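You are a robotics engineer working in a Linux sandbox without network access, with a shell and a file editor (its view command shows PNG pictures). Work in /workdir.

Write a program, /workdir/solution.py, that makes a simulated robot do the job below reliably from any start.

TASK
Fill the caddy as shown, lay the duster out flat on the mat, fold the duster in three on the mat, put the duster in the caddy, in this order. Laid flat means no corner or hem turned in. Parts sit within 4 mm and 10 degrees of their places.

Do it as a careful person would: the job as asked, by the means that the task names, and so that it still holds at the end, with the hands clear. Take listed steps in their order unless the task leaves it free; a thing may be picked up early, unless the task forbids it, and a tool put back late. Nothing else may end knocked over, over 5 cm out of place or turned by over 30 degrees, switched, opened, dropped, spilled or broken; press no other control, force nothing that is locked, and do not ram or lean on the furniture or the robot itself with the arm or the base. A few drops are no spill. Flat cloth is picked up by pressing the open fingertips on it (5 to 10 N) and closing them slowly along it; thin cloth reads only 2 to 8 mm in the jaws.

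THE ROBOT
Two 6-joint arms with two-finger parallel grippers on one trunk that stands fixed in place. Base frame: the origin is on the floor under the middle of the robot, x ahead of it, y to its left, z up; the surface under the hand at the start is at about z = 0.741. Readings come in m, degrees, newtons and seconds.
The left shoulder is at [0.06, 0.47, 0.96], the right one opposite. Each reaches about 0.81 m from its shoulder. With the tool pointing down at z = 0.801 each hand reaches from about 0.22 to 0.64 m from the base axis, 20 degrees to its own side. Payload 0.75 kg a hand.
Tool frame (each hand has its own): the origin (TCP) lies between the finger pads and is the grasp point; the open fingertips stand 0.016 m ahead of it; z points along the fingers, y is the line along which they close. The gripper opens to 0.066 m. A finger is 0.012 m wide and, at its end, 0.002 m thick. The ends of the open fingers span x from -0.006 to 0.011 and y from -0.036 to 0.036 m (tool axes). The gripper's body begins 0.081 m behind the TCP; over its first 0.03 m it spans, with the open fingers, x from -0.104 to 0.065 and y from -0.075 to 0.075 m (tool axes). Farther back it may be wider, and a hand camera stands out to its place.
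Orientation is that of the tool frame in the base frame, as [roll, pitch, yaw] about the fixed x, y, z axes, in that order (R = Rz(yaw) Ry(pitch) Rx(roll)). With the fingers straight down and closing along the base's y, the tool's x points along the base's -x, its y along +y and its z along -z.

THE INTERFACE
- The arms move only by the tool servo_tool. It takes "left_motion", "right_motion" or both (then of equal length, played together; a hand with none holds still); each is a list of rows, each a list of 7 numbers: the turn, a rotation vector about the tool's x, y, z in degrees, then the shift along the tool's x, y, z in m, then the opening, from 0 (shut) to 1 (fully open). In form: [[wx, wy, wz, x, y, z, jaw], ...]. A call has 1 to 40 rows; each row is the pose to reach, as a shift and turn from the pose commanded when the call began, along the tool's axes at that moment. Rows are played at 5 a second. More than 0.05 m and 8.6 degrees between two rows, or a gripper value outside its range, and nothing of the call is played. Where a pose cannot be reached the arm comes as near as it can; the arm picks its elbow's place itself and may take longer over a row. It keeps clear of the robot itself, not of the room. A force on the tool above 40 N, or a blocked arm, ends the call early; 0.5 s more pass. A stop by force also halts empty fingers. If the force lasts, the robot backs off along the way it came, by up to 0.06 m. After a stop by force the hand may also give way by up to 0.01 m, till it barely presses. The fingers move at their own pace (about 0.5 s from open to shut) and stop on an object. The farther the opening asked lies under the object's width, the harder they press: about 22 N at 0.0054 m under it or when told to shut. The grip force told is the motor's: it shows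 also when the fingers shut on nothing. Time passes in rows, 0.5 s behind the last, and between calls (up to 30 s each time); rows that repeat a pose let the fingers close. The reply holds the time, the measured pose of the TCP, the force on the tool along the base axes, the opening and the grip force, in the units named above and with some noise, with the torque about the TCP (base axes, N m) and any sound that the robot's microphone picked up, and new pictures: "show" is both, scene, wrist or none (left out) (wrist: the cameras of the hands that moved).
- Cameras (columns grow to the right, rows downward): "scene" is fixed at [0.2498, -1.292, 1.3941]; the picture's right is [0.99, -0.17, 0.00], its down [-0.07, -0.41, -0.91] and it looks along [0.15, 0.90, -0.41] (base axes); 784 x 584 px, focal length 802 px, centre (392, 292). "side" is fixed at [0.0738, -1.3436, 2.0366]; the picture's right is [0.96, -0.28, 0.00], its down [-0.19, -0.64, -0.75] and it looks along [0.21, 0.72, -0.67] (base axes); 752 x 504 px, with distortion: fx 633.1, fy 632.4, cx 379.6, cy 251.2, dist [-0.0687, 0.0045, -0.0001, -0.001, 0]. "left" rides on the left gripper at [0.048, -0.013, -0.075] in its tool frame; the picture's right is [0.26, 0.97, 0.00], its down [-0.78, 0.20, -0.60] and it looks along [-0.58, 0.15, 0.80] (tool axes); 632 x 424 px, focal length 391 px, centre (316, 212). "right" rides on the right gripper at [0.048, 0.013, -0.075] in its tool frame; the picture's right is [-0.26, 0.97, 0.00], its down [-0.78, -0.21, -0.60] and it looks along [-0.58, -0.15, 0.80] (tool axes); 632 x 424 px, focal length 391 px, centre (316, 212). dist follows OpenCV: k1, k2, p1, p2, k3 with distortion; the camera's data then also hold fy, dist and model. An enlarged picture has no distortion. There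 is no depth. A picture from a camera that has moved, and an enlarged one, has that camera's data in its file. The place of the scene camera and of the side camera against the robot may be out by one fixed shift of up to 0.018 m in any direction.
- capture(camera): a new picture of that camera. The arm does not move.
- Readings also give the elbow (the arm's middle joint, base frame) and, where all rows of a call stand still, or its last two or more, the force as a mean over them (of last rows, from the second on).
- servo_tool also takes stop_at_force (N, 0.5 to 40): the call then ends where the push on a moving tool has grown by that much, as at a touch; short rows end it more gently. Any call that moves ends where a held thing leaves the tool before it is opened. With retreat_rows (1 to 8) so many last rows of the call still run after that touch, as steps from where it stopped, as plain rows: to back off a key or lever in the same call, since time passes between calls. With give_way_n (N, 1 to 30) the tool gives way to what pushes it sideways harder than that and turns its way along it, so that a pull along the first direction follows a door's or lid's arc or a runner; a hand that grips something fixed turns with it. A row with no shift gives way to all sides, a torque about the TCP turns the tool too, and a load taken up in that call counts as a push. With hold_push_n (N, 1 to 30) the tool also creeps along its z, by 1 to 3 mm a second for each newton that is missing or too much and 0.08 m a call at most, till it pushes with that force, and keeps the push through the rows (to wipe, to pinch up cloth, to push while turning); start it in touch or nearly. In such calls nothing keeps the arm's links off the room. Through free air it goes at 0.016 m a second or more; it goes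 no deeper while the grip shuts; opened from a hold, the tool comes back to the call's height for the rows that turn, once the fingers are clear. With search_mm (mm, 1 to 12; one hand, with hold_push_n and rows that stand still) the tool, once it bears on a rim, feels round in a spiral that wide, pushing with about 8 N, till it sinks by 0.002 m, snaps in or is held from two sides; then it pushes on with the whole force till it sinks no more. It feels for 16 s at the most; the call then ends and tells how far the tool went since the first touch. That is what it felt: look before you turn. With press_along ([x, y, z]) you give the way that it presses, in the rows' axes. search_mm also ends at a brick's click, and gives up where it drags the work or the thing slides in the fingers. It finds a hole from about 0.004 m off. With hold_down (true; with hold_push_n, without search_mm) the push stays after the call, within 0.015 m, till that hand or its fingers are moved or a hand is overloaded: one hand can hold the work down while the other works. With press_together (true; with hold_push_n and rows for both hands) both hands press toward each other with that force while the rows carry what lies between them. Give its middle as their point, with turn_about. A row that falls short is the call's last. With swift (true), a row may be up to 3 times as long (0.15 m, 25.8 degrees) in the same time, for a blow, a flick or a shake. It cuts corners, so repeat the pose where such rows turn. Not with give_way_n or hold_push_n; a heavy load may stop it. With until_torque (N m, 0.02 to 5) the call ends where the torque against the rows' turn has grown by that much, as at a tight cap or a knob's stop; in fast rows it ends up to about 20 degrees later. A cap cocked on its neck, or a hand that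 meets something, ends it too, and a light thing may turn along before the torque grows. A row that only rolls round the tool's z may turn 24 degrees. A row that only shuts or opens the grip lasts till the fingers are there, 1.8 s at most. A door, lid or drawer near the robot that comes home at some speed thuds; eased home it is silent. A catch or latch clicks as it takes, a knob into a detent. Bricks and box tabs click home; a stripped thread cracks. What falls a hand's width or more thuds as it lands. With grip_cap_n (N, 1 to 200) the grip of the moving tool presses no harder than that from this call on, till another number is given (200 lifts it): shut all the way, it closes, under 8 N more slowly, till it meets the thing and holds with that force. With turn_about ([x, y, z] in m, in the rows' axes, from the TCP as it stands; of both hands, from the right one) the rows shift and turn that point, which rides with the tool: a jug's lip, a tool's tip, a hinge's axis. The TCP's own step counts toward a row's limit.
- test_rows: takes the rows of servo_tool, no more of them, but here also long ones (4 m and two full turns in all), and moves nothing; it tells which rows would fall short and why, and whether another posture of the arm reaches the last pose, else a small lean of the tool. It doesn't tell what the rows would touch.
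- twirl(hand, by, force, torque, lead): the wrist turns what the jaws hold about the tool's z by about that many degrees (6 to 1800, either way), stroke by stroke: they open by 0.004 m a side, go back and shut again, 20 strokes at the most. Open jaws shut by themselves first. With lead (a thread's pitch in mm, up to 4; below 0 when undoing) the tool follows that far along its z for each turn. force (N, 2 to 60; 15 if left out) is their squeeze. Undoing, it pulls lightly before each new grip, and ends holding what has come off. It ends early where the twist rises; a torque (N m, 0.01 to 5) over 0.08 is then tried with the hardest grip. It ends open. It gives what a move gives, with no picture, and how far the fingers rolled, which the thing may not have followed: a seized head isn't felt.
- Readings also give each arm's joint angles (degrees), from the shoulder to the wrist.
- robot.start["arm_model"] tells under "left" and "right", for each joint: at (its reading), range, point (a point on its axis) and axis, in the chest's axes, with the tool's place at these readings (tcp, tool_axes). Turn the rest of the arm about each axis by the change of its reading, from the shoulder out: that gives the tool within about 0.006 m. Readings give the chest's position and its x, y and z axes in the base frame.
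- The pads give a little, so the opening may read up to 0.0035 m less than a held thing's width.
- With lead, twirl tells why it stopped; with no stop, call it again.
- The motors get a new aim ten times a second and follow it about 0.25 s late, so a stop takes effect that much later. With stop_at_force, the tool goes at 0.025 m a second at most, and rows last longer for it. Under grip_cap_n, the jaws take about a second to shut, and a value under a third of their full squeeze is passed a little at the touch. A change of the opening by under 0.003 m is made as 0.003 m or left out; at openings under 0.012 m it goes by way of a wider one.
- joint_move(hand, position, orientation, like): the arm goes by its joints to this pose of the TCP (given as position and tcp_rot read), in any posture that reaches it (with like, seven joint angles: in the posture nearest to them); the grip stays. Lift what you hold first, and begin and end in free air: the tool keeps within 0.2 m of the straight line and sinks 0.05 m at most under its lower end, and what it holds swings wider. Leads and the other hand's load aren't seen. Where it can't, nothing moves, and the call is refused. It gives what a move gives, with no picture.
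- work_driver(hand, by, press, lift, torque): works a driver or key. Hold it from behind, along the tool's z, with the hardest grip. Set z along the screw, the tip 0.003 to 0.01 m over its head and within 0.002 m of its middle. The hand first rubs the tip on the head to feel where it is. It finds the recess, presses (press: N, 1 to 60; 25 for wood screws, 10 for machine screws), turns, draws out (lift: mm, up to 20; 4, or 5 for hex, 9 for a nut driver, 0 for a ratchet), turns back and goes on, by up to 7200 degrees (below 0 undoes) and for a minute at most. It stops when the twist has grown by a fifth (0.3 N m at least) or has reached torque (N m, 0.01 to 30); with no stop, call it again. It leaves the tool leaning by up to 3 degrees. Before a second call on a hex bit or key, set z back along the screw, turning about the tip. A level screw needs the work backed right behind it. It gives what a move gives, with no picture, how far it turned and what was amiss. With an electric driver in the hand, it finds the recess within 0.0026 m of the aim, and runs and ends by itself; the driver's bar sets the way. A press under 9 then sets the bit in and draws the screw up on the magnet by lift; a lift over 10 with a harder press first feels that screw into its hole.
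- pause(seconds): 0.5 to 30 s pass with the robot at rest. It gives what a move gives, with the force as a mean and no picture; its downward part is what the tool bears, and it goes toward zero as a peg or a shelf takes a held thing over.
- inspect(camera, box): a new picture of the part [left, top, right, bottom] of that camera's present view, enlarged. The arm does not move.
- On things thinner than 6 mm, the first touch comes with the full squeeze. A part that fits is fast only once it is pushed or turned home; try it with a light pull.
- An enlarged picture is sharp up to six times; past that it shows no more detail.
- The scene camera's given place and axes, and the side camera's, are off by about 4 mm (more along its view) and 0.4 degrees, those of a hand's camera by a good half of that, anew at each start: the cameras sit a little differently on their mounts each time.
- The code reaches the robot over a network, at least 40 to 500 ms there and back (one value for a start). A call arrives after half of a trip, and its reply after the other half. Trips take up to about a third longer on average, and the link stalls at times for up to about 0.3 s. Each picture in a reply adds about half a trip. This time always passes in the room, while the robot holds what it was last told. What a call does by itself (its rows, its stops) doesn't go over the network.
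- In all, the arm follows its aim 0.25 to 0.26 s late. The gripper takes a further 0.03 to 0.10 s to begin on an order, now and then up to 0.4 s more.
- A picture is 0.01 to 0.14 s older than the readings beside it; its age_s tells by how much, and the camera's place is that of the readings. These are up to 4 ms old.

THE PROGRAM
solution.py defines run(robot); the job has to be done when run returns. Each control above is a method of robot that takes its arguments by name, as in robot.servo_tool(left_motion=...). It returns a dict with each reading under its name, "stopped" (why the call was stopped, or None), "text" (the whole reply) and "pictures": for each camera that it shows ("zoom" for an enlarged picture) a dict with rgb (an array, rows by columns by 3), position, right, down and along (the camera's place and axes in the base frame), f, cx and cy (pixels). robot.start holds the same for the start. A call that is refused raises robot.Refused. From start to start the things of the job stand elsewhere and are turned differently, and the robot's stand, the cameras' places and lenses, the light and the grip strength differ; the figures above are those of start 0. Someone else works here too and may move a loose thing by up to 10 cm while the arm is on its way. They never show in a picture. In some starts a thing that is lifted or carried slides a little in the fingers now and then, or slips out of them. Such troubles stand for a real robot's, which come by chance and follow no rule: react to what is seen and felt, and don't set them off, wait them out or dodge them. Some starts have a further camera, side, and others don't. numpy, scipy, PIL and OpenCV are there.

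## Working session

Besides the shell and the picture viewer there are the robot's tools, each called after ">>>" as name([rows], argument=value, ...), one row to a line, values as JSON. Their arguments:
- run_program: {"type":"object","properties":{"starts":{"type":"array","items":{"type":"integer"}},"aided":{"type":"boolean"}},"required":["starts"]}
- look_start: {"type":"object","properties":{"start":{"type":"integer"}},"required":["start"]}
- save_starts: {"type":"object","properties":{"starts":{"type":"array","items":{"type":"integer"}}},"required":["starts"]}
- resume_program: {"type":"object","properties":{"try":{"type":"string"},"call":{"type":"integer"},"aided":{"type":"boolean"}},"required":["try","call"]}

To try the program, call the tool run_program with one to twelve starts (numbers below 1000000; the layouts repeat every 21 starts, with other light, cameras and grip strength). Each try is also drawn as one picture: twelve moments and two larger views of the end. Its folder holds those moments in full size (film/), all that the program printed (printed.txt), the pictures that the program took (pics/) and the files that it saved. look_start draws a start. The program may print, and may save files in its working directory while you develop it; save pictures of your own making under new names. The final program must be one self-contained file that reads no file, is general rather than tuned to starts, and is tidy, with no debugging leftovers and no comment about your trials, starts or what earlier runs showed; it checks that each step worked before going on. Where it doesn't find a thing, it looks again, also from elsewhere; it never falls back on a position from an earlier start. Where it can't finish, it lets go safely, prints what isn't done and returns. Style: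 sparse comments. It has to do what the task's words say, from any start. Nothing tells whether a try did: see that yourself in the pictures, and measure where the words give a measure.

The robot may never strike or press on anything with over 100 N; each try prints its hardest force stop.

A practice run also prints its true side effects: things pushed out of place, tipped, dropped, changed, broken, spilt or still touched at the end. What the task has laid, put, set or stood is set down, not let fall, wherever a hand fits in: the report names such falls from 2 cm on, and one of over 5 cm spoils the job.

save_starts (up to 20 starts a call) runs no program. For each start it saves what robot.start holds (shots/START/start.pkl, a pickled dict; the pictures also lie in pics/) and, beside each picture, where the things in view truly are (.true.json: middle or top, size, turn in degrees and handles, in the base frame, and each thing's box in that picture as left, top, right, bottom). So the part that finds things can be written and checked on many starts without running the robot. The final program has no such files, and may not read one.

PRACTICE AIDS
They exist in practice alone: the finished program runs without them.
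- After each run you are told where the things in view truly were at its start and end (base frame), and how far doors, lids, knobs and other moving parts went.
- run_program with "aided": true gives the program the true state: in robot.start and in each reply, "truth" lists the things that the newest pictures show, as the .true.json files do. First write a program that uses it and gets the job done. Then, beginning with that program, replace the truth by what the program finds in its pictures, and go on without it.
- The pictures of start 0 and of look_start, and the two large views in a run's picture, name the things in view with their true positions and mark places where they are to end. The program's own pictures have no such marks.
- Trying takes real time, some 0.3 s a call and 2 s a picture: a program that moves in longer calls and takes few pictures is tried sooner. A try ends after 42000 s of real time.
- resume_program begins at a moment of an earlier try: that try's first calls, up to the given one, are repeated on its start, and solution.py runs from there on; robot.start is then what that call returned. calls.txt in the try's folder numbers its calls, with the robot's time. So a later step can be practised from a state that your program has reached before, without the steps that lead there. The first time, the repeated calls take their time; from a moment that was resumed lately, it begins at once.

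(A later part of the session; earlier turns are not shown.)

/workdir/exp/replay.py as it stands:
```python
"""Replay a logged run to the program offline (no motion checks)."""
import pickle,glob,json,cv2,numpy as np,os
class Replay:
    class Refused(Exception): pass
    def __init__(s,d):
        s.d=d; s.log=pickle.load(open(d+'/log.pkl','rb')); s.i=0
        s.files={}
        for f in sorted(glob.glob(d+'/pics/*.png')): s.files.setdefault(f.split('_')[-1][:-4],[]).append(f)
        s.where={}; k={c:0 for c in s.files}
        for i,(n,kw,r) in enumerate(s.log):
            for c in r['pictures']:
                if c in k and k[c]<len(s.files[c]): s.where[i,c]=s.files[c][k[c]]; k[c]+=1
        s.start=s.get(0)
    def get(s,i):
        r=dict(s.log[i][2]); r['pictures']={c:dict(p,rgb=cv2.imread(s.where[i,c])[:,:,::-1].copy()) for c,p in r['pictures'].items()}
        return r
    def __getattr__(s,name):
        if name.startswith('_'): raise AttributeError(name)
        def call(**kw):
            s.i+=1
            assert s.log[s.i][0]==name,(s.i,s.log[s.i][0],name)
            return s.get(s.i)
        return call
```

```bash
cd /workdir; cat src/e_cloth.py; cat exp/harness.py; cat exp/e11.py; cat build.sh
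```

```text
SIDE = 0.28
CLOTH = MAT_TOP + 0.002
SCOOP, BITE = 0.036, 0.027
INSET = BITE / np.sqrt(2)


class Outline:
    """The duster as it shows from above."""

    def __init__(self, sight, centre, half, z=CLOTH + 0.002, materials=("duster", "tan")):
        step = 0.001
        points = grid(centre, half, step, z)
        share = sight.view.sample(sight.share(*materials) * sight.free, points)
        mask = ndimage.binary_fill_holes(largest(tidy(share > 0.4, 5, 3)))
        self.area = mask.sum() * step ** 2
        if self.area < 0.001:
            raise Mishap("the duster is not where it was")
        contour = max(cv2.findContours(np.uint8(mask), cv2.RETR_EXTERNAL, cv2.CHAIN_APPROX_NONE)[0], key=len)[:, 0]
        rim = ndimage.gaussian_filter1d(points[contour[:, 1], contour[:, 0], :2], 1.0, axis=0, mode="wrap")
        way = np.r_[0, np.cumsum(np.linalg.norm(np.diff(rim, axis=0), axis=1))]
        self.rim = np.stack([np.interp(np.arange(0, way[-1], step), way, rim[:, k]) for k in (0, 1)], 1)
        free = sight.view.sample(sight.free, points)
        free[[0, -1]] = free[:, [0, -1]] = 0
        self.true = values(ndimage.minimum_filter(free, 7), (self.rim - points[0, 0, :2])[:, ::-1] / step) > 0.5
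        self.centre = points[mask][:, :2].mean(0)

    def corners(self, arm=30, widest=128):
        """The sharp tips of the outline, each with the way in along its middle."""
        before, after = (unit(np.roll(self.rim, k, 0) - self.rim) for k in (arm, -arm))
        convex = np.sign(cv2.contourArea(np.float32(self.rim), True)) * (after[:, 0] * before[:, 1] - after[:, 1] * before[:, 0]) > 0
        angle = np.where(convex, np.degrees(np.arccos(np.clip((before * after).sum(1), -1, 1))), 180)
        tips = (angle == ndimage.minimum_filter1d(angle, 41, mode="wrap")) & (angle < widest)
        tips &= ndimage.minimum_filter1d(self.true, 21, mode="wrap")
        return [(self.rim[i], unit(before[i] + after[i])) for i in np.flatnonzero(tips)]

    def corner(self, way):
        """The tip that lies farthest that way."""
        corners = [corner for corner in self.corners() if corner[1] @ unit(way) < -0.3]
        if not corners:
            raise Mishap("no corner of the duster shows")
        return max(corners, key=lambda corner: corner[0] @ way)

    def box(self):
        """Middle, length, width and the way along the smallest rectangle round it."""
        centre, size, angle = cv2.minAreaRect(np.float32(self.rim))
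        return np.array(centre), max(size), min(size), heading(angle + 90 * (size[1] > size[0]))


def with_tips_at(tip, R, jaw=None):
    return tip + 0.0053 * abs(R[2, 0]) * UP - R @ TIP, R, jaw


def tips_of(arm):
    p, R = arm.aim
    return p + R @ TIP - 0.0053 * abs(R[2, 0]) * UP


def posture(R):
    """The tool's facing, and its lean as a vector."""
    tilt = np.cross(-UP, R[:, 2])
    lean = np.arcsin(min(1, norm(tilt)))
    return bearing(-(turn(-unit(tilt) * lean) @ R)[:2, 0]), np.degrees(lean) * unit(R[:2, 2])


def leaning(facing, lean):
    return tool(facing, norm(lean), bearing(lean))


def level_tool(arm, spots, facing):
    """The tool with both fingertips level, leaning no more than it must to reach the spots."""
    lean = arm.lean_for([at(spot, z) for spot in spots for z in (CLOTH, CLOTH + 0.04)], facing)
    if lean is None:
        raise Mishap(f"the duster is out of the {arm.name} hand's reach")
    return tool(facing, lean)


def best_facing(arm, spot, wanted):
    """The facing next to the wanted one, either way round, with which the hand gets at the spot."""
    radial = arm.facing(spot)
    wanted = radial + wrap(wanted - radial, 180)
    options = []
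    for facing in np.linspace(wanted, radial, 7):
        lean = arm.lean_for([at(spot, CLOTH), at(spot, CLOTH + 0.04)], facing)
        if lean is not None:
            options.append((lean + 0.3 * abs(facing - wanted), facing))
    return min(options, default=(0, radial))[1]


class Duster:
    """Spreads the duster on the mat, folds it and lays it in the caddy."""

    def __init__(self, rig, kit):
        self.rig, self.kit, self.mat = rig, kit, kit.mat
        self.near = self.mat[0] - MAT_HALF[0] + 0.02
        self.middle = np.array([self.near + SIDE / 2, max(0.0, self.mat[1] - 0.065)])

    def see(self, arm, centre, half):
        outline = Outline(gaze(self.rig, arm, centre, half), centre, (0.32, 0.32))
        say('see', round(outline.area / SIDE ** 2, 3), outline.true.mean().round(2), np.array(outline.box()[1:3]), [c[0].round(3) for c in outline.corners()]); duster()  #D
        return outline

    def press(self, poses, force):
        """Bring the fingertips down on the cloth; returns the pushes that give this force."""
        rig = self.rig
        rig.play({arm: arm.path((p + 0.035 * UP, R, jaw), (p + 0.015 * UP,), speed=0.1) for arm, (p, R, jaw) in poses.items()})
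        rig.settle(*poses, within=0.002, tries=2)
        push = dict.fromkeys(poses, force)
        for _ in range(3):
            rig.play({arm: arm.path((pose[0],), speed=0.05) for arm, pose in poses.items()}, push=push)
            lack = {arm: force + 4 - arm.force[2] for arm in poses}
            if max(map(abs, lack.values())) < 3:
                break
            push = {arm: push[arm] + np.clip(lack[arm], -8, 8) for arm in poses}
        return push

    def pinch(self, poses, force=10):
        """Press, shut and lift a little; returns the hands that came up empty."""
        rig, push = self.rig, self.press(poses, force)
        rig.play({arm: [arm.aim + (jaw,) for jaw in (arm.jaw / 2 + 0.12, 0.24, 0.0, 0.0)] for arm in poses}, push=push)
        for _ in range(2):
            if rig.stopped or not all(arm.squeeze > 2 and arm.gap < 0.009 for arm in poses):
                rig.play({arm: [arm.aim + (0.0,)] for arm in poses}, push=push)
        for _ in range(2):
            if rig.play({arm: arm.path((pose[0] + 0.012 * UP, None, 0.0), speed=0.03) for arm, pose in poses.items()}, touch=True):
                break
        say('pinch', [(arm.gap, arm.squeeze) for arm in poses])  #D
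        return [arm for arm in poses if arm.gap < 0.0006]

    def take_corners(self, corners):
        """Each hand looks at its corner from close by and scoops it up along the diagonal."""
        rig, corners = self.rig, dict(corners)

        def scoop(arm, bite, width):
            tip, inward = corners[arm]
            spot = tip + (bite - width / 2) * inward
            R = level_tool(arm, [spot], best_facing(arm, spot, bearing(inward) + 90))
            return with_tips_at(at(spot, CLOTH - 0.001), R, width / OPENING)

        for bite, width in ((BITE, SCOOP), (BITE + 0.005, SCOOP), (BITE + 0.012, SCOOP)):
            poses = {arm: scoop(arm, bite, width) for arm in corners}
            rig.play({arm: arm.path((p + 0.08 * UP - 0.02 * R[:, 2], R, 1.0), rest=1) for arm, (p, R, _) in poses.items()})
            for arm, (tip, inward) in corners.items():
                outline = Outline(Sight(rig.look(arm.name)), tip, (0.09, 0.09))
                found = [corner for corner in outline.corners(20) if norm(corner[0] - tip) < 0.03 and corner[1] @ inward > 0.6]
                say('corner', tip, round(bearing(inward)), [((c[0] - tip).round(3), round(bearing(c[1]))) for c in found])  #D
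                if not found:
                    raise Mishap("the duster's corner is not where it was")
                tip, way = max(found, key=lambda corner: -corner[0] @ inward)
                corners[arm] = tip, unit(inward + way)
            empty = self.pinch({arm: scoop(arm, bite, width) for arm in corners})
            corners = {arm: corners[arm] for arm in empty}
            if not corners:
                return
            self.lift(empty, 0.02)
        raise Mishap("the duster's corner could not be picked up")

    def carry(self, ways, facings=None, step=0.022, level=False):
        """Lead the fingertips through these points, leaning outward where the reach calls for it."""
        ways = {arm: np.array([tips_of(arm)] + list(way)) for arm, way in ways.items()}
        legs = np.max([np.linalg.norm(np.diff(way, axis=0), axis=1) for way in ways.values()], 0)
        marks = np.r_[0, np.cumsum(np.maximum(np.ceil(legs / step), 1))]
        rows = np.arange(1, marks[-1] + 1)
        paths = {}
        for arm, way in ways.items():
            tips = np.stack([np.interp(rows, marks, way[:, k]) for k in range(3)], 1)
            facing, lean = posture(arm.aim[1])
            faces = facing + wrap((facings or {}).get(arm, facing) - facing) * rows / rows[-1]
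            last = posture(level_tool(arm, tips[-1:], faces[-1]))[1] if level else lean
            leans = lean + np.outer(rows / rows[-1], last - lean)
            outward = np.array([heading(arm.facing(tip)) for tip in tips])
            extra = np.array([self.extra_lean(arm, *row) for row in zip(tips, faces, leans, outward)])
            extra = (extra - 4.0 * np.abs(rows[:, None] - rows)).max(1)
            paths[arm] = [with_tips_at(tip, leaning(*row), arm.jaw) for tip, *row in zip(tips, faces, leans + extra[:, None] * outward)]
        self.rig.play(paths)
        say('carried', [(arm.gap, arm.force.round(0)) for arm in ways])  #D
        if self.rig.stopped or min(arm.gap for arm in ways) < 0.0005:
            raise Mishap("the duster slipped")

    @staticmethod
    def extra_lean(arm, tip, facing, lean, outward):
        for extra in range(80):
            total = lean + extra * outward
            R = leaning(facing, total)
            if arm.stretch(tip - R @ TIP, R) <= EASY_REACH + (FULL_REACH - EASY_REACH) * min(norm(total) / 38, 1) ** 2:
                return extra
        raise Mishap(f"the {arm.name} hand cannot take the duster that far")

    def lift(self, arms, rise):
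        self.rig.play({arm: arm.path((arm.aim[0] + rise * UP - 0.04 * at(arm.aim[1][:2, 2], 0),), speed=0.12) for arm in arms})

    def put(self, slides, z=CLOTH, width=0.025, force=5):
        """Set the pinches down, and wipe them out as the fingers open."""
        spots = {arm: with_tips_at(at(tips_of(arm), z), arm.aim[1])[0] for arm in slides}
        push = dict.fromkeys(slides, force)
        self.rig.play({arm: arm.path((spot,), speed=0.06) for arm, spot in spots.items()}, push=push)
        self.rig.play({arm: [(spots[arm] + k / 6 * at(slide, 0), arm.aim[1], min(k / 3, 1) * width / OPENING) for k in range(1, 7)]
                       for arm, slide in slides.items()}, push=push)
        self.lift(slides, 0.06)

    def fetch(self, outline):
        """Draw the duster over to where both hands reach its near corners."""
        arm = self.rig.left
        self.take_corners({arm: outline.corner([-1, -1])})
        start, goal = tips_of(arm), at([self.near + 0.09, self.middle[1] - 0.08], CLOTH + 0.012)
        self.carry({arm: [at([start[0] + 0.015, start[1] + 0.35 * (goal[1] - start[1])], goal[2]), goal]}, {arm: -55}, step=0.03, level=True)
        self.put({arm: 0.025 * heading(-125)})

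    def hands(self, x, z, slack=0.002):
        return {arm: at([x, self.middle[1] + arm.side * (SIDE / 2 - INSET - slack)], z) for arm in self.rig.arms}

    def lead(self, *stops, **options):
        """Both hands, a duster's width apart, go through these pairs of x and z."""
        stops = [self.hands(*stop) for stop in stops]
        self.carry({arm: [stop[arm] for stop in stops] for arm in self.rig.arms}, **options)

    def square_on(self):
        return {arm: posture(arm.aim[1])[0] + wrap(45 * arm.side - posture(arm.aim[1])[0], 180) for arm in self.rig.arms}

    def take_near_corners(self, outline):
        self.take_corners({arm: outline.corner([-1, arm.side]) for arm in self.rig.arms})

    def spread(self, outline):
        """Let the duster hang from its near corners, then lay it down toward the robot."""
        self.take_near_corners(outline)
        start, far, end = np.mean([tips_of(arm)[0] for arm in self.rig.arms]), min(self.near + 0.35, 0.69), self.near + INSET + 0.005
        self.lead((0.6 * start + 0.4 * far, 0.93), (far, CLOTH + 0.29), facings=self.square_on(), step=0.03)
        self.lead((far - 0.04, CLOTH + 0.245), (end + 0.08, CLOTH + 0.03), (end, CLOTH + 0.012), step=0.025, level=True)
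        self.put({arm: 0.025 * unit([-1, arm.side]) for arm in self.rig.arms})

    def fold(self, outline, V):
        """Pleat the duster: the far third stays, the middle one is laid out over it, the near one back over that."""
        third, low = SIDE / 3, CLOTH + 0.015
        self.take_near_corners(outline)
        start = 0.275
        crease = start - INSET + 2 * third + 0.004
        top = 2 * third - INSET
        self.lead((start, low), facings=self.square_on(), step=0.015)
        self.lead((start + 0.35 * top, CLOTH + 0.5 * top), (crease - 0.01, CLOTH + top + V['h1']), (crease + 0.03, CLOTH + top + V['h1'] - 0.005), step=0.02)
        if V['snap']: snap(self.rig, 'top')  #D
        self.lead((crease + third + V['over'], CLOTH + third - INSET + V['h2']), step=0.015)
        if V['snap']: snap(self.rig, 'out')  #D
        self.lead((crease + third - 0.03, CLOTH + third - INSET + V['h2'] - 0.003), (crease + INSET + V['end'], CLOTH + 0.02), step=0.012, level=True)
        self.put({arm: 0.025 * unit([-1, arm.side]) for arm in self.rig.arms}, z=CLOTH + 0.002, force=V['force'])

    def stow(self, outline, V):
        """Take the strip by its end, let it hang, and lay it along the tray."""
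        rig, arm = self.rig, self.rig.right
        middle, length, _, along = outline.box()
        along = along * np.sign(along[1])
        spot = middle - (length / 2 - V['inset']) * along
        pose = with_tips_at(at(spot, CLOTH + 0.003), level_tool(arm, [spot], bearing(along)), V['w'] / OPENING)
        go(rig, arm, (pose[0] + 0.05 * UP,) + pose[1:])
        if self.pinch({arm: pose}, 12):
            raise Mishap("the folded duster could not be picked up")
        tray, way = placed(at(TRAY, 0), self.kit.caddy)[:2], heading(self.kit.caddy[3])
        self.carry({arm: [at(spot + 0.03 * along, 0.81), at(spot + 0.12 * along, 0.95), at(spot + 0.12 * along, 1.05)]}, step=0.03)
        self.carry({arm: [at(spot + 0.05 * along, 1.12), at(tray + 0.06 * way, 1.12)]}, {arm: bearing(way)}, step=0.025)
        self.carry({arm: [at(tray + 0.10 * way, 1.07), at(tray + 0.135 * way, 1.03)]}, step=0.015)
        snap(rig, 'above')  #D
        end = -SIDE / 2 + V['inset']
        self.carry({arm: [at(tray + 0.13 * way, 1.0), at(tray + 0.02 * way, 0.895), at(tray + (end + 0.012) * way, 0.785),
                          at(tray + end * way, 0.765)]}, step=0.02, level=True)
        self.put({arm: np.zeros(2)}, z=0.752, width=V['w'], force=4)
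        return tray


import re, pickle, time, os, sys, traceback
np.set_printoptions(precision=4, suppress=True, linewidth=170)
class Tap:
    def __init__(s, robot):
        s._r=robot; s.start=robot.start; s.Refused=robot.Refused; s.log=[]; s.t0=time.time(); s.last=robot.start; s.truth=robot.start.get('truth',[]); s.time=robot.start.get('time',0)
        s.log.append(('start',{},s.strip(robot.start)))
    def strip(s,r):
        e={k:v for k,v in r.items() if k!='pictures'}
        e['pictures']={c:{a:b for a,b in p.items() if a!='rgb'} for c,p in r.get('pictures',{}).items()}; e['wall']=time.time()-s.t0
        return e
    def __getattr__(s,name):
        f=getattr(s._r,name)
        def call(**kw):
            r=f(**kw); s.log.append((name,kw,s.strip(r))); s.truth=r.get('truth',s.truth)
            if 'time' in r: s.last=r; s.time=r['time']
            if r.get('stopped'): say('STOPPED',r['stopped'][:150])
            return r
        return call
    @property
    def n(s): return len(s.log)-1
TAP=None
START=int((os.getcwd().split('start')[-1] or '0').split('_')[0]) if 'start' in os.getcwd() else 0
def truth(name,key=None):
    for t in TAP.truth:
        if t['name']==name and (key is None or key in t): return t
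def say(*a):
    with open('notes.txt','a') as f: print(f'[{TAP.n} t={TAP.time:.0f}]',re.sub(r'\s+',' ',re.sub(r'np\.(float|int)(64|32)|array','',' '.join(map(str,a)))).replace('( ','(').replace('[ ','['),file=f)
def show(arm,t=''):
    p,R=arm.pose; a,A=arm.aim
    say(t,arm.name,'p',p,'err',((p-a)*1e3).round(1),np.degrees(turn_of(R@A.T)).round(1),'F',arm.force.round(1),'gap',arm.gap,arm.squeeze)
def dump(obj,name):
    import io
    class P(pickle.Pickler):
        def persistent_id(s,o):
            if o is TAP: return 'robot'
            if isinstance(o,type) and o.__module__==__name__: return 'cls:'+o.__name__
            return None
        def reducer_override(s,o):
            if type(o).__module__==__name__ and not isinstance(o,type) and hasattr(o,'__dict__') and not callable(o):
                return (object.__new__,(type(o),),o.__dict__)
            return NotImplemented
    with open(f'ck_{name}_{TAP.n}.pkl','wb') as f: P(f).dump(obj)
    say('checkpoint',name)
def load(path):
    class U(pickle.Unpickler):
        def persistent_load(s,pid): return TAP if pid=='robot' else globals()[pid[4:]]
    return U(open(path,'rb')).load()
def run(robot):
    global TAP
    TAP=Tap(robot)
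    try: main(TAP)
    except Exception: say('CRASH',traceback.format_exc()[-900:]); print('crash')
    finally:
        say('end'); pickle.dump(TAP.log,open('log.pkl','wb'))
def duster(t=''):
    d=truth('duster')
    if d: say(t,'duster',d['own_corners'],d['lies_open'],d['top_z'])
ZOOM=[None]
def snap(rig,t=''):
    rig.look('side' if 'side' in rig.fixed else 'scene',ZOOM[0]); duster(t)
def set_zoom(rig,mat):
    n='side' if 'side' in rig.fixed else 'scene'; v=rig.view(n,rig.robot.start['pictures'][n])
    uv=v.project([at(mat[:2]+[sx*0.22,sy],z) for sx in(-1,1) for sy in(-0.5,0.2) for z in(0.74,1.0)])
    lo,hi=np.maximum(uv.min(0),0),np.minimum(uv.max(0),np.array(v.rgb.shape[1::-1])-1); ZOOM[0]=np.r_[lo,hi]
def main(robot):
    B=dict(h1=0.0,h2=0.008,over=0.0,end=0.005,force=3,inset=0.025,w=0.06,snap=1)
    V={19:{},40:dict(over=0.012,w=0.066),1:dict(h1=-0.01,over=0.012,w=0.05),2:dict(h2=0.0,over=0.006,force=0,inset=0.015),6:dict(over=0.02,h2=0.015,inset=0.04),21:dict(h1=0.01,w=0.04)}.get(START)
    if V is None: return parts_main(robot)
    V=dict(B,**V); rig=Rig(robot); mat,seen=survey_bench(rig); kit=Kit(rig,mat,seen); D=Duster(rig,kit); dump((rig,kit),'survey'); L,R=rig.arms; set_zoom(rig,mat)
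    say('gauge',mat[:2]-truth('mat')['top'][:2])
    D.fetch(D.see(L,mat[:2]+[0.08,0.33],(0.16,0.16)))
    o=D.see(R,D.middle+[0.05,0.06],(0.17,0.17))
    for k in range(2):
        D.spread(o); o=D.see(R,D.middle,(0.155,0.155))
        if o.area>0.93*SIDE**2: break
    D.fold(o,V); o=D.see(R,[0.49,D.middle[1]],(0.08,0.16)); snap(rig,'folded')
    tray=D.stow(o,V); Outline(gaze(rig,R,tray,(0.17,0.08)),tray,(0.2,0.12)); duster('end')
cat src/a_core.py src/b_bench.py src/c_sight.py src/d_parts.py src/e_cloth.py exp/harness.py exp/parts1.py $1 > solution.py
```

```bash
cd /workdir; cat src/b_bench.py; cat exp/pics.py; cat exp/mock.py
```

```text
def blurred(rgb, sigma=1.0):
    return cv2.GaussianBlur(rgb.astype(np.float32), (0, 0), sigma)


def tidy(mask, close=0, open_=0):
    mask = mask.astype(np.uint8)
    for size, how in ((close, cv2.MORPH_CLOSE), (open_, cv2.MORPH_OPEN)):
        if size:
            mask = cv2.morphologyEx(mask, how, cv2.getStructuringElement(cv2.MORPH_ELLIPSE, (size, size)))
    return mask > 0


def largest(mask):
    labels, count = ndimage.label(mask)
    return labels == 1 + np.bincount(labels.ravel())[1:].argmax() if count else mask


def is_green(image, least=0.035):
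    r, g, b = np.moveaxis(image, -1, 0)
    return (g - r > least * (g + r + 10)) & (g > 0.88 * b) & (g > 30)


def grid(centre, half, step, z):
    """Points of a level grid; rows run along x, columns along y."""
    xs, ys = (centre[i] + np.arange(-half[i], half[i] + step / 2, step) for i in (0, 1))
    x, y = np.meshgrid(xs, ys, indexing="ij")
    return np.stack([x, y, np.full_like(x, z)], -1)


def rectangles(votes, points, half, yaws):
    """For each yaw, the most votes that a rectangle covers on a grid, and its x, y and yaw there."""
    step = points[1, 0, 0] - points[0, 0, 0]
    for yaw in yaws:
        local = grid((0, 0), [np.ceil(norm(half) / step) * step] * 2, step, 0)[..., :2] @ planar(yaw)
        kernel = (np.abs(local) <= half).all(-1).astype(np.float32)
        score = cv2.filter2D(np.float32(votes), -1, kernel / kernel.sum(), borderType=cv2.BORDER_CONSTANT)
        index = np.unravel_index(score.argmax(), score.shape)
        yield score[index], np.r_[points[index][:2], yaw]


def rough_mat(views):
    """Where a rectangle of the mat's size covers most green: x, y, yaw."""
    step = 0.005
    points = grid((0.5, 0.0), (0.45, 0.7), step, MAT_TOP)
    votes = np.zeros(points.shape[:2], np.float32)
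    for view in views:
        image = blurred(view.rgb, 2.0)
        green = is_green(image, 0.015)
        pale = (image[..., 0] > image[..., 1]) & (image[..., 0] > 90)
        votes += view.sample(green.astype(np.float32) - pale, points)
    cover, place = max(rectangles(votes, points, MAT_HALF, range(-20, 21, 4)), key=lambda fit: fit[0])
    return place if cover > 0.3 else None


def mat_border(view):
    """Pixels where the mat meets the bare bench, and pixels just outside them."""
    image = blurred(view.rgb)
    green = tidy(is_green(blurred(view.rgb, 1.5)), 5, 5)
    labels, count = ndimage.label(green)
    sizes = np.bincount(labels.ravel())
    green &= sizes[labels] > 0.3 * sizes[1:].max(initial=0)
    outlines = cv2.findContours(green.astype(np.uint8), cv2.RETR_EXTERNAL, cv2.CHAIN_APPROX_NONE)[0]
    if not outlines:
        return np.zeros((0, 2)), np.zeros((0, 2))
    pixels = np.vstack([outline[::5, 0] for outline in outlines])
    pixels = pixels[view.inside(pixels, 8)]
    dv, du = np.gradient(blurred(green, 4.0))
    normals = -unit(np.c_[du[pixels[:, 1], pixels[:, 0]], dv[pixels[:, 1], pixels[:, 0]]])
    steps = np.arange(-6, 6.1, 0.25)
    line = pixels[:, None] + normals[:, None] * steps[:, None]
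    profile = values(image, line)
    inner, outer = profile[:, :8].mean(1), profile[:, -8:].mean(1)
    bare = (outer[:, 0] > 1.3 * inner[:, 0]) & (outer[:, 2] > 0.62 * outer[:, 0]) & (outer[:, 1] > 0.8 * outer[:, 0])
    peak = np.gradient(profile[..., 0], axis=1)[:, 6:-6].argmax(1) + 6
    edge = pixels + normals * steps[peak, None]
    return edge[bare], (edge + 3 * normals)[bare]


def values(image, pixels):
    where = [pixels[..., 1], pixels[..., 0]]
    if image.ndim == 2:
        return ndimage.map_coordinates(image, where, order=1, mode="nearest")
    return np.stack([values(image[..., k], pixels) for k in range(image.shape[2])], -1)


class Fingertips:
    """The edges of the open fingertips in a hand's pictures; they tell how its camera sits."""

    # In the tool's axes, y from the pad outward: the finger on the camera's side, and the other.
    OUTLINES = np.array([[[13.45, 7.2, -4], [8.9, 0.05, 16], [-1.65, 0, 16], [-3.75, 0, -9]],
                         [[13.0, 7.3, -4], [8.55, 0.1, 16], [-1.8, 0.1, 16], [-7.0, 0.1, -9]]]) / 1000

    def __init__(self, arm, views):
        self.eye, self.view = arm.eye, views[0]
        near = np.sign(arm.eye[0][1])
        self.corners = (self.OUTLINES + [0, OPENING / 2, 0]) * np.array([[[1, near, 1]], [[1, -near, 1]]])
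        image = blurred(np.mean([view.rgb.mean(-1) for view in views], 0), 0.8)
        shade = np.log(image + 15)
        shifts = np.stack(np.meshgrid(*[np.arange(-45, 46, 1.5)] * 2), -1).reshape(-1, 1, 1, 2)
        steps = np.arange(-6, 6.01, 0.2)
        self.pixels = []
        for start, along, out in zip(*self.edges(np.zeros(6))):
            out = out[:, None] * np.sign(((start - start.mean(0) + along / 2) * out).sum(-1))[:, None, None]
            pixels = start[:, None] + along[:, None] * np.linspace(0.15, 0.85, 10)[:, None]
            contrast = values(shade, pixels + shifts + 3 * out) - values(shade, pixels + shifts - 3 * out)
            pixels = pixels + shifts[np.clip(contrast, -0.5, 0.5).sum((1, 2)).argmax()]
            profile = values(image, pixels[:, :, None] + out[:, :, None] * steps[:, None])
            peak = ndimage.gaussian_filter1d(profile, 4, order=1).argmax(-1)
            self.pixels.append(pixels + out * steps[peak, None])

    def edges(self, mount):
        c, C = self.eye
        local = (self.corners - c - C @ mount[3:]) @ C @ turn(mount[:3])
        uv = local[..., :2] / local[..., 2:] * self.view.f + self.view.centre
        along = np.diff(uv, axis=1)
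        return uv[:, :-1], along, unit(along[..., ::-1] * [1, -1])

    def misses(self, mount):
        start, _, out = self.edges(mount)
        return ((np.array(self.pixels) - start[:, :, None]) * out[:, :, None]).sum(-1).ravel()


class Survey:
    """Fits the mat's place, the joints' offsets and the cameras' mounts to the mat's border."""

    def __init__(self, rig, mat):
        self.rig, self.mat, self.sights, self.tips = rig, np.array(mat, float), [], []

    def add(self, view, source):
        edge, outer = mat_border(view)
        if len(edge) >= 15:
            self.sights.append((view, source, edge, outer))

    def sides(self, view, edge, outer):
        local = lambda pixels: (view.onto(pixels, MAT_TOP)[:, :2] - self.mat[:2]) @ planar(self.mat[2])
        here = local(edge)
        outward = local(outer) - here
        beyond = np.abs(here) - MAT_HALF
        cost = np.abs(beyond) + np.maximum(beyond[:, ::-1], 0) + 0.1 * (unit(outward) * np.sign(here) < 0.5)
        axis = cost.argmin(1)
        rows = np.arange(len(axis))
        keep = cost[rows, axis] < 0.08
        return axis[keep], np.sign(here[rows, axis])[keep], edge[keep]

    def solve(self, scales=(15.0, 4.0, 1.0)):
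        rig = self.rig
        names = list(rig.fixed)
        start = np.r_[self.mat[:2], np.radians(self.mat[2]),
                      np.ravel([np.r_[arm.offset, arm.mount] for arm in rig.arms]),
                      np.ravel([rig.fixed[name] for name in names]), np.zeros(6 * len(self.sights))]
        spread = np.r_[1, 1, 1, np.tile(np.r_[np.radians([1.2, 0.8, 0.9, 3, 1.5, 2.5]), [0.003] * 3, 0.0015, 0.0015, 0.003], 2),
                       np.tile([0.006] * 3 + [0.012] * 3, len(names))]
        first = len(spread)
        spread = np.r_[spread, np.full(6 * len(self.sights), np.radians(0.1))]
        prior = np.r_[start[:3], np.zeros(len(start) - 3)]

        def columns(i):
            source = self.sights[i][1]
            if source in names:
                return np.r_[0:3, 27 + 6 * names.index(source) + np.arange(6)]
            return np.r_[0:3, 3 + 12 * rig.arms.index(source) + np.arange(12), first + 6 * i + np.arange(6)]

        def misses(i, x, match=None):
            view, source = self.sights[i][:2]
            if source in names:
                view.move(x[3:])
            else:
                view.correct(source, x[3:9] + x[15:], x[9:15])
            if match is None:
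                return None
            axis, sign, edge = match
            points = view.onto(edge, MAT_TOP)
            local = (points[:, :2] - x[:2]) @ planar(np.degrees(x[2]))
            return (local[np.arange(len(axis)), axis] * sign - MAT_HALF[axis]) * 390 / np.linalg.norm(points - view.c, axis=1)

        def pull(own, misses, scale):
            r = misses(x[own])
            J = np.stack([misses(x[own] + 1e-5 * e) - r for e in np.eye(len(own))], 1) / 1e-5
            weight = 0.1 / scale ** 2 / (1 + (r / scale) ** 2)
            H[np.ix_(own, own)] += J.T @ (J * weight[:, None])
            g[own] += J.T @ (r * weight)
            self.misfit.append(np.median(np.abs(r)) if len(r) else np.inf)

        x = start
        for scale in np.repeat(scales, 4):
            H, g = np.diag(spread ** -2.0), (x - prior) / spread ** 2
            self.mat = np.r_[x[:2], np.degrees(x[2])]
            self.misfit = []
            for i, (view, _, edge, outer) in enumerate(self.sights):
                own = columns(i)
                misses(i, x[own])
                match = self.sides(view, edge, outer)
                pull(own, lambda y: misses(i, y, match), scale)
            for k, tips in enumerate(self.tips):
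                pull(9 + 12 * k + np.arange(6), tips.misses, 0.6 * scale)
            x = x - np.linalg.solve(H, g)
        self.mat = np.r_[x[:2], np.degrees(x[2])]
        for k, arm in enumerate(rig.arms):
            arm.offset, arm.mount = x[3 + 12 * k:9 + 12 * k], x[9 + 12 * k:15 + 12 * k]
        for k, name in enumerate(names):
            rig.fixed[name] = x[27 + 6 * k:33 + 6 * k]


def eye_pose(arm, eye, facing, lean, bank=0.0):
    """The tool's pose that puts the hand's camera at `eye`."""
    R = tool(facing, lean) @ turn([np.radians(bank), 0, 0])
    return np.asarray(eye, float) - R @ arm.eye[0], R


def survey_bench(rig):
    pictures = rig.robot.start["pictures"]
    views = {name: rig.view(name, picture) for name, picture in pictures.items()}
    mat = rough_mat(views.values())
    if mat is None:
        raise Failed("the mat was not found")
    survey = Survey(rig, mat)
    for name, view in views.items():
        survey.add(view, name if name in rig.fixed else getattr(rig, name))
    # Camera's place from the mat's near edge and from its middle line, height, facing, lean.
    stations = [(0.04, 0.19, 0.40, 0, -18), (0.20, 0.33, 0.33, -65, -14), (0.00, 0.16, 0.24, -45, 2),
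                (0.13, 0.15, 0.20, 75, -5), (0.12, 0.30, 0.20, -5, 8), (-0.01, 0.34, 0.30, -30, -10)]
    seen = {arm: [] for arm in rig.arms}
    for dx, dy, height, facing, lean in stations:
        paths = {}
        for arm in rig.arms:
            eye = np.array([mat[0] - MAT_HALF[0] + dx, mat[1] + arm.side * dy, BENCH + height + 0.04])
            p, R = eye_pose(arm, eye, arm.side * facing, lean)
            while arm.stretch(p, R) > 0.55:
                p[:2] += 0.01 * unit(arm.shoulder[:2] - p[:2])
            paths[arm] = arm.path((p, R), rest=1)
        rig.play(paths)
        for arm in rig.arms:
            seen[arm].append(rig.look(arm.name))
            survey.add(seen[arm][-1], arm)
    survey.tips = [Fingertips(arm, seen[arm]) for arm in rig.arms]
    survey.solve()
    cloth = grid(survey.mat, MAT_HALF - 0.02, 0.01, MAT_TOP)
    for arm in rig.arms:
        colours = np.vstack([view.sample(blurred(view.rgb, 2), cloth).reshape(-1, 3) for view in seen[arm] + [views[arm.name]]])
        balance = np.float32(MAT_RGB / np.median(colours[is_green(colours, 0.06)], 0))
        for view in seen[arm]:
            view.rgb, view.gain = view.rgb * balance, view.gain * balance
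        rig.gain[arm.name] = seen[arm][0].gain
    return survey.mat, seen


"""pics.py out cols width crop(l,t,r,b|-) run:callidx[:cam] ..."""
import sys; sys.path.insert(0,'/workdir/exp')
from replay import *; from tools import montage
R={}; ims=[]; lab=[]
for a in sys.argv[5:]:
    run,idx=a.split(':'); r=R.get(run) or R.setdefault(run,Replay('runs/'+run.replace('_','_start')))
    for i in idx.split(','):
        f=[v for k,v in r.where.items() if k[0]==int(i)][0]; im=cv2.imread(f)
        if sys.argv[4]!='-': l,t,rr,b=map(int,sys.argv[4].split(',')); im=im[t:b,l:rr]
        ims.append(im); lab.append(f'{run}:{i}')
montage(ims,sys.argv[1],int(sys.argv[2]),int(sys.argv[3]),lab)
"""Kinematic stand-in with a painter's renderer: mock.py run START"""
import sys,os,pickle,numpy as np,importlib.util,cv2,gc,time
sys.path.insert(0,'/workdir/exp'); from replay import Replay
from scipy.spatial.transform import Rotation as Rot
N=['small oil bottle','dark filler stick','pale filler stick','cork rubbing block','beeswax tin']
COL=dict(amber=(105,58,22),grey=(66,67,69),dark=(60,42,33),tan=(170,135,88),lid=(60,119,90))
class Mock:
    class Refused(Exception): pass
    def __init__(s,d,M):
        s.R=Replay(d); s.start=s.R.start; s.n=18; s.M=M; s.last=s.start; s.pics=dict(s.start['pictures']); s.rig=None; s.shots=0
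        s.arms={k:M.Arm(k,s.start) for k in('left','right')}; s.T={}
        for l in s.R.log[:19]:
            for t in l[2].get('truth',[]): s.T[t['name']+('/top' if 'top' in t else '')]=t
        s.mat=np.array(s.T['mat/top']['top']); s.held={}; s.drops=0; s.calls=0
        s.parts={p:[np.r_[s.T[n]['centre'][:2],0.74],M.turn(np.radians(s.T[n]['yaw'])*M.UP)] for p,n in zip(M.PARTS,N)}
        s.caddy=np.r_[s.T['caddy']['centre'][:2],0.77,s.T['caddy']['yaw']+90]; s.cloth=np.array(s.T['duster']['own_corners']); s.cloth[:,2]=0.747
    def render(s,name):
        M=s.M; a=s.arms[name]; p,R=a.reading; C=R@a.eye[1]
        pic=dict(s.pics[name],position=p+R@a.eye[0],right=C[:,0],down=C[:,1],along=C[:,2]); v=s.rig.view(name,pic)
        im=np.full((424,632,3),(182,173,151),np.uint8)
        def fill(P,c):
            P=P[((P-v.c)@v.C[:,2])>0.01]
            if len(P)>2: cv2.fillConvexPoly(im,cv2.convexHull(np.clip(v.project(P)*8,-1e5,1e5).round().astype(np.int32)),c,cv2.LINE_AA,3)
        dense=lambda P:np.vstack([np.linspace(a,b,12) for a,b in zip(P,np.roll(P,1,0))])
        fill(dense(M.slab(M.MAT_HALF,0.743,centre=s.mat[:2])),(80,105,85)); fill(dense(M.placed(M.slab(M.CADDY_HALF,0),s.caddy)),(198,143,98))
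        fill(dense(M.placed(M.slab(M.TRAY_HALF,0,centre=M.TRAY),s.caddy)),(130,90,58))
        for q in M.PARTS: fill(M.placed(M.drum(q.width/2,0,centre=q.socket) if q.round else M.slab(q.half[::-1],0,centre=q.socket),s.caddy),(80,52,33))
        fill(dense(s.cloth),(199,172,60))
        for q,(c,A) in sorted(s.parts.items(),key=lambda x:-np.linalg.norm(x[1][0]-v.c)):
            for P,m in q.pieces:
                W=P@A.T+c
                if c[2]<0.76 and np.linalg.norm(c[:2]-M.placed(M.at(q.socket,0),s.caddy)[:2])<0.005: W[:,2]=np.maximum(W[:,2],0.77)
                fill(W,COL[m[0]])
        for side in(1,-1): fill(v.tool[0]+(M.FINGER*[0.85,0.9,1]+[0,v.gap/2+0.001,-0.001])*[1,side,1]@v.tool[1].T,(25,25,25))
        s.shots+=1; cv2.imwrite(f'{s.shots:03d}.jpg',im[:,:,::-1])
        return dict(pic,rgb=np.clip(im/s.rig.gain[name],0,255).astype(np.uint8))
    def __getattr__(s,name):
        M=s.M
        def call(**kw):
            if s.R.i<s.n:
                r=getattr(s.R,name)(**kw); s.pics.update(r['pictures'])
                if 'time' in r:
                    s.last=r
                    for a in s.arms.values(): a.read(r)
                return r
            s.rig=s.rig or [o for o in gc.get_objects() if isinstance(o,M.Rig)][0]; s.calls+=1
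            r=dict(s.last,stopped=None,pictures={}); dt=0.8
            if name=='inspect': return dict(r,pictures={'zoom':s.pics[kw['camera']]})
            if name=='capture': return dict(r,pictures={kw['camera']:s.render(kw['camera']) if kw['camera'] in s.arms else s.pics[kw['camera']]})
            released=[]
            for k,a in s.arms.items():
                rows=kw.get(k+'_motion'); b=getattr(s.rig,k)
                if rows:
                    assert len(rows)<=40 and np.isfinite(rows).all(); dt=0.8+0.2*len(rows)
                    p0,R0=b.told; q=a.q
                    for y in rows: q=a.inverse(p0+R0@y[3:6],R0@M.turn(np.radians(y[:3])),q)
                    if not 'search_mm' in kw: q=sys._getframe(2).f_locals['plans'][b][sys._getframe(2).f_locals['first']:][:40][-1][2] if 'plans' in sys._getframe(2).f_locals else sys._getframe(1).f_locals['plans'][b][sys._getframe(1).f_locals['first']:][:40][-1][2]
                    assert (q>a.limits[:,0]).all() and (q<a.limits[:,1]).all(),('limits',k,np.degrees(q))
                    p,R=a.forward(q); P,A=a.forward(q+b.offset); gap=y[6]*0.066; h=s.held.get(k)
                    if h and gap>h[3]+0.003:
                        released.append(s.held.pop(k)); h=None
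                    if not h and gap<0.005 and a.gap>0.01:
                        for part,(c,B) in s.parts.items():
                            l=B.T@(P+A@M.PAD-c)
                            if np.linalg.norm(l[:2])<0.013 and 0<l[2]<part.height+0.005: h=s.held[k]=(part,A.T@(c-P),A.T@B,np.ptp(part.solid@B.T@A[:,1]) if not part.round else part.width)
                        if not h and P[2]<0.775: h=s.held[k]=('cloth',0,0,0.002)
                    if h:
                        gap=max(gap,h[3])
                        if h[0]!='cloth': s.parts[h[0]]=[P+A@h[1],A@h[2]]
                    r[k+'_position']=p; r[k+'_tcp_rot']=Rot.from_matrix(R).as_euler('xyz',degrees=True); r[k+'_joint angles']=np.insert(np.degrees(q),2,0)
                    r[k+'_finger_gap']=gap; r[k+'_gripper_force']=25*(y[6]<0.01); r[k+'_wrist_force']=r[k+'_mean force']=[0,0,13]; a.read(r)
            if any(h[0]=='cloth' for h in released):
                s.drops+=1; x0=s.mat[0]-0.165; y=max(0,s.mat[1]-0.065); box=lambda xa,xb,ya,yb:np.array([[xa,yb,.747],[xa,ya,.747],[xb,ya,.747],[xb,yb,.747]])
                P=s.rig.right.aim[0]
                s.cloth=box(x0+.07,x0+.33,y-.09,y+.17) if s.drops==1 else M.placed(M.slab((0.14,0.047),-0.02,centre=M.TRAY),s.caddy) if P[1]<-0.25 else box(.44,.535,y-.14,y+.14) if P[0]>0.42 else box(x0,x0+.28,y-.14,y+.14)
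            r['time']=s.last['time']+dt; s.last=r; return r
        return call
if __name__=='__main__':
    d=os.path.abspath(sys.argv[1]); t='/tmp/mock/x_start'+(sys.argv[2] if len(sys.argv)>2 else d.split('start')[-1]); os.system(f'rm -rf {t}; mkdir -p {t}'); os.chdir(t); open('notes.txt','w')
    spec=importlib.util.spec_from_file_location('solution','/workdir/solution.py'); M=importlib.util.module_from_spec(spec); sys.modules['solution']=M; spec.loader.exec_module(M)
    t0=time.time(); m=Mock(d,M); M.run(m); print(''.join(open('notes.txt').readlines()[-2:])[-800:],'calls',m.calls,'shots',m.shots,'sim',round(m.last['time']),'cpu',round(time.time()-t0))
```

```bash
cd /workdir; python3 exp/pics.py /tmp/a.png 4 440 - 015_20:129,133,137,145,149 015_3:130,134,137,145,149 015_16:48,54 ; cat exp/replay.py; grep -n -i "tin" runs/015_start3/notes.txt | head -30 | cut -c1-200
```

```text
"""Replay a logged run to the program offline (no motion checks)."""
import pickle,glob,json,cv2,numpy as np,os
class Replay:
    class Refused(Exception): pass
    def __init__(s,d):
        s.d=d; s.log=pickle.load(open(d+'/log.pkl','rb')); s.i=0
        s.files={}
        for f in sorted(glob.glob(d+'/pics/*.png')): s.files.setdefault(f.split('_')[-1][:-4],[]).append(f)
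        s.where={}; k={c:0 for c in s.files}
        for i,(n,kw,r) in enumerate(s.log):
            for c in r['pictures']:
                if c in k and k[c]<len(s.files[c]): s.where[i,c]=s.files[c][k[c]]; k[c]+=1
        s.start=s.get(0)
    def get(s,i):
        r=dict(s.log[i][2]); r['pictures']={c:dict(p,rgb=cv2.imread(s.where[i,c])[:,:,::-1].copy()) for c,p in r['pictures'].items()}
        return r
    def __getattr__(s,name):
        if name.startswith('_'): raise AttributeError(name)
        def call(**kw):
            s.i+=1
            assert s.log[s.i][0]==name,(s.i,s.log[s.i][0],name)
            return s.get(s.i)
        return call
5:[18 t=19] note beeswax tin 0.43 [0.3273 0.3541 0.74 0. ] ('TRUE', ([1., -0.]), 'z', 0, 0.74, 'tilt', 0, '')
111:[192 t=233] note beeswax tin 0.38 [0.3273 0.355 0.74 0. ] ('TRUE', ([1., 1.]), 'z', 0, 0.74, 'tilt', 0, '')
112:[195 t=236] note beeswax tin 0.0 None 
113:[195 t=236] MISHAP the beeswax tin is not where it was
115:[199 t=241] note beeswax tin 0.38 [0.3463 0.4243 0.74 0. ] ('TRUE', ([1., 0.]), 'z', 0, 0.74, 'tilt', 0, '')
116:[201 t=244] note beeswax tin 0.37 [0.3468 0.4245 0.74 0. ] ('TRUE', ([2., 0.]), 'z', 0, 0.74, 'tilt', 0, '')
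117:[203 t=245] note beeswax tin 0.17 None 
118:[203 t=245] MISHAP the beeswax tin is not where it was
120:[207 t=250] note beeswax tin 0.36 [0.346 0.4239 0.74 0. ] ('TRUE', ([1., -0.]), 'z', 0, 0.74, 'tilt', 0, '')
121:[209 t=253] note beeswax tin 0.31 [0.3467 0.4246 0.74 0. ] ('TRUE', ([2., 0.]), 'z', 0, 0.74, 'tilt', 0, '')
122:[211 t=255] note beeswax tin 0.16 None 
123:[211 t=255] MISHAP the beeswax tin is not where it was
125:[215 t=260] note beeswax tin 0.35 [0.3459 0.4243 0.74 0. ] ('TRUE', ([1., 0.]), 'z', 0, 0.74, 'tilt', 0, '')
126:[217 t=262] note beeswax tin 0.36 [0.3468 0.4248 0.74 0. ] ('TRUE', ([2., 1.]), 'z', 0, 0.74, 'tilt', 0, '')
127:[219 t=264] note beeswax tin 0.17 None 
128:[219 t=264] MISHAP the beeswax tin is not where it was
130:[223 t=269] note beeswax tin 0.35 [0.3457 0.4238 0.74 0. ] ('TRUE', ([1., -0.]), 'z', 0, 0.74, 'tilt', 0, '')
131:[225 t=272] note beeswax tin 0.32 [0.347 0.4247 0.74 0. ] ('TRUE', ([2., 1.]), 'z', 0, 0.74, 'tilt', 0, '')
132:[228 t=274] note beeswax tin 0.19 None 
133:[228 t=274] MISHAP the beeswax tin is not where it was
134:[230 t=277] CRASH Traceback (most recent call last): File "solution.py", line 1441, in run try: main(TAP) ~~~~^^^^^ File "solution.py", line 1487, in main if V is None: return parts_main(robot) ~~Traceback (most recent call last):
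  File "/workdir/exp/pics.py", line 8, in <module>
    f=[v for k,v in r.where.items() if k[0]==int(i)][0]; im=cv2.imread(f)
      ~~~~~~~~~~~~~~~~~~~~~~~~~~~~~~~~~~~~~~~~~~~~~~^^^
IndexError: list index out of range
```

View /tmp/a.png

```text
The path /tmp/a.png does not exist. Please provide a valid path.
```

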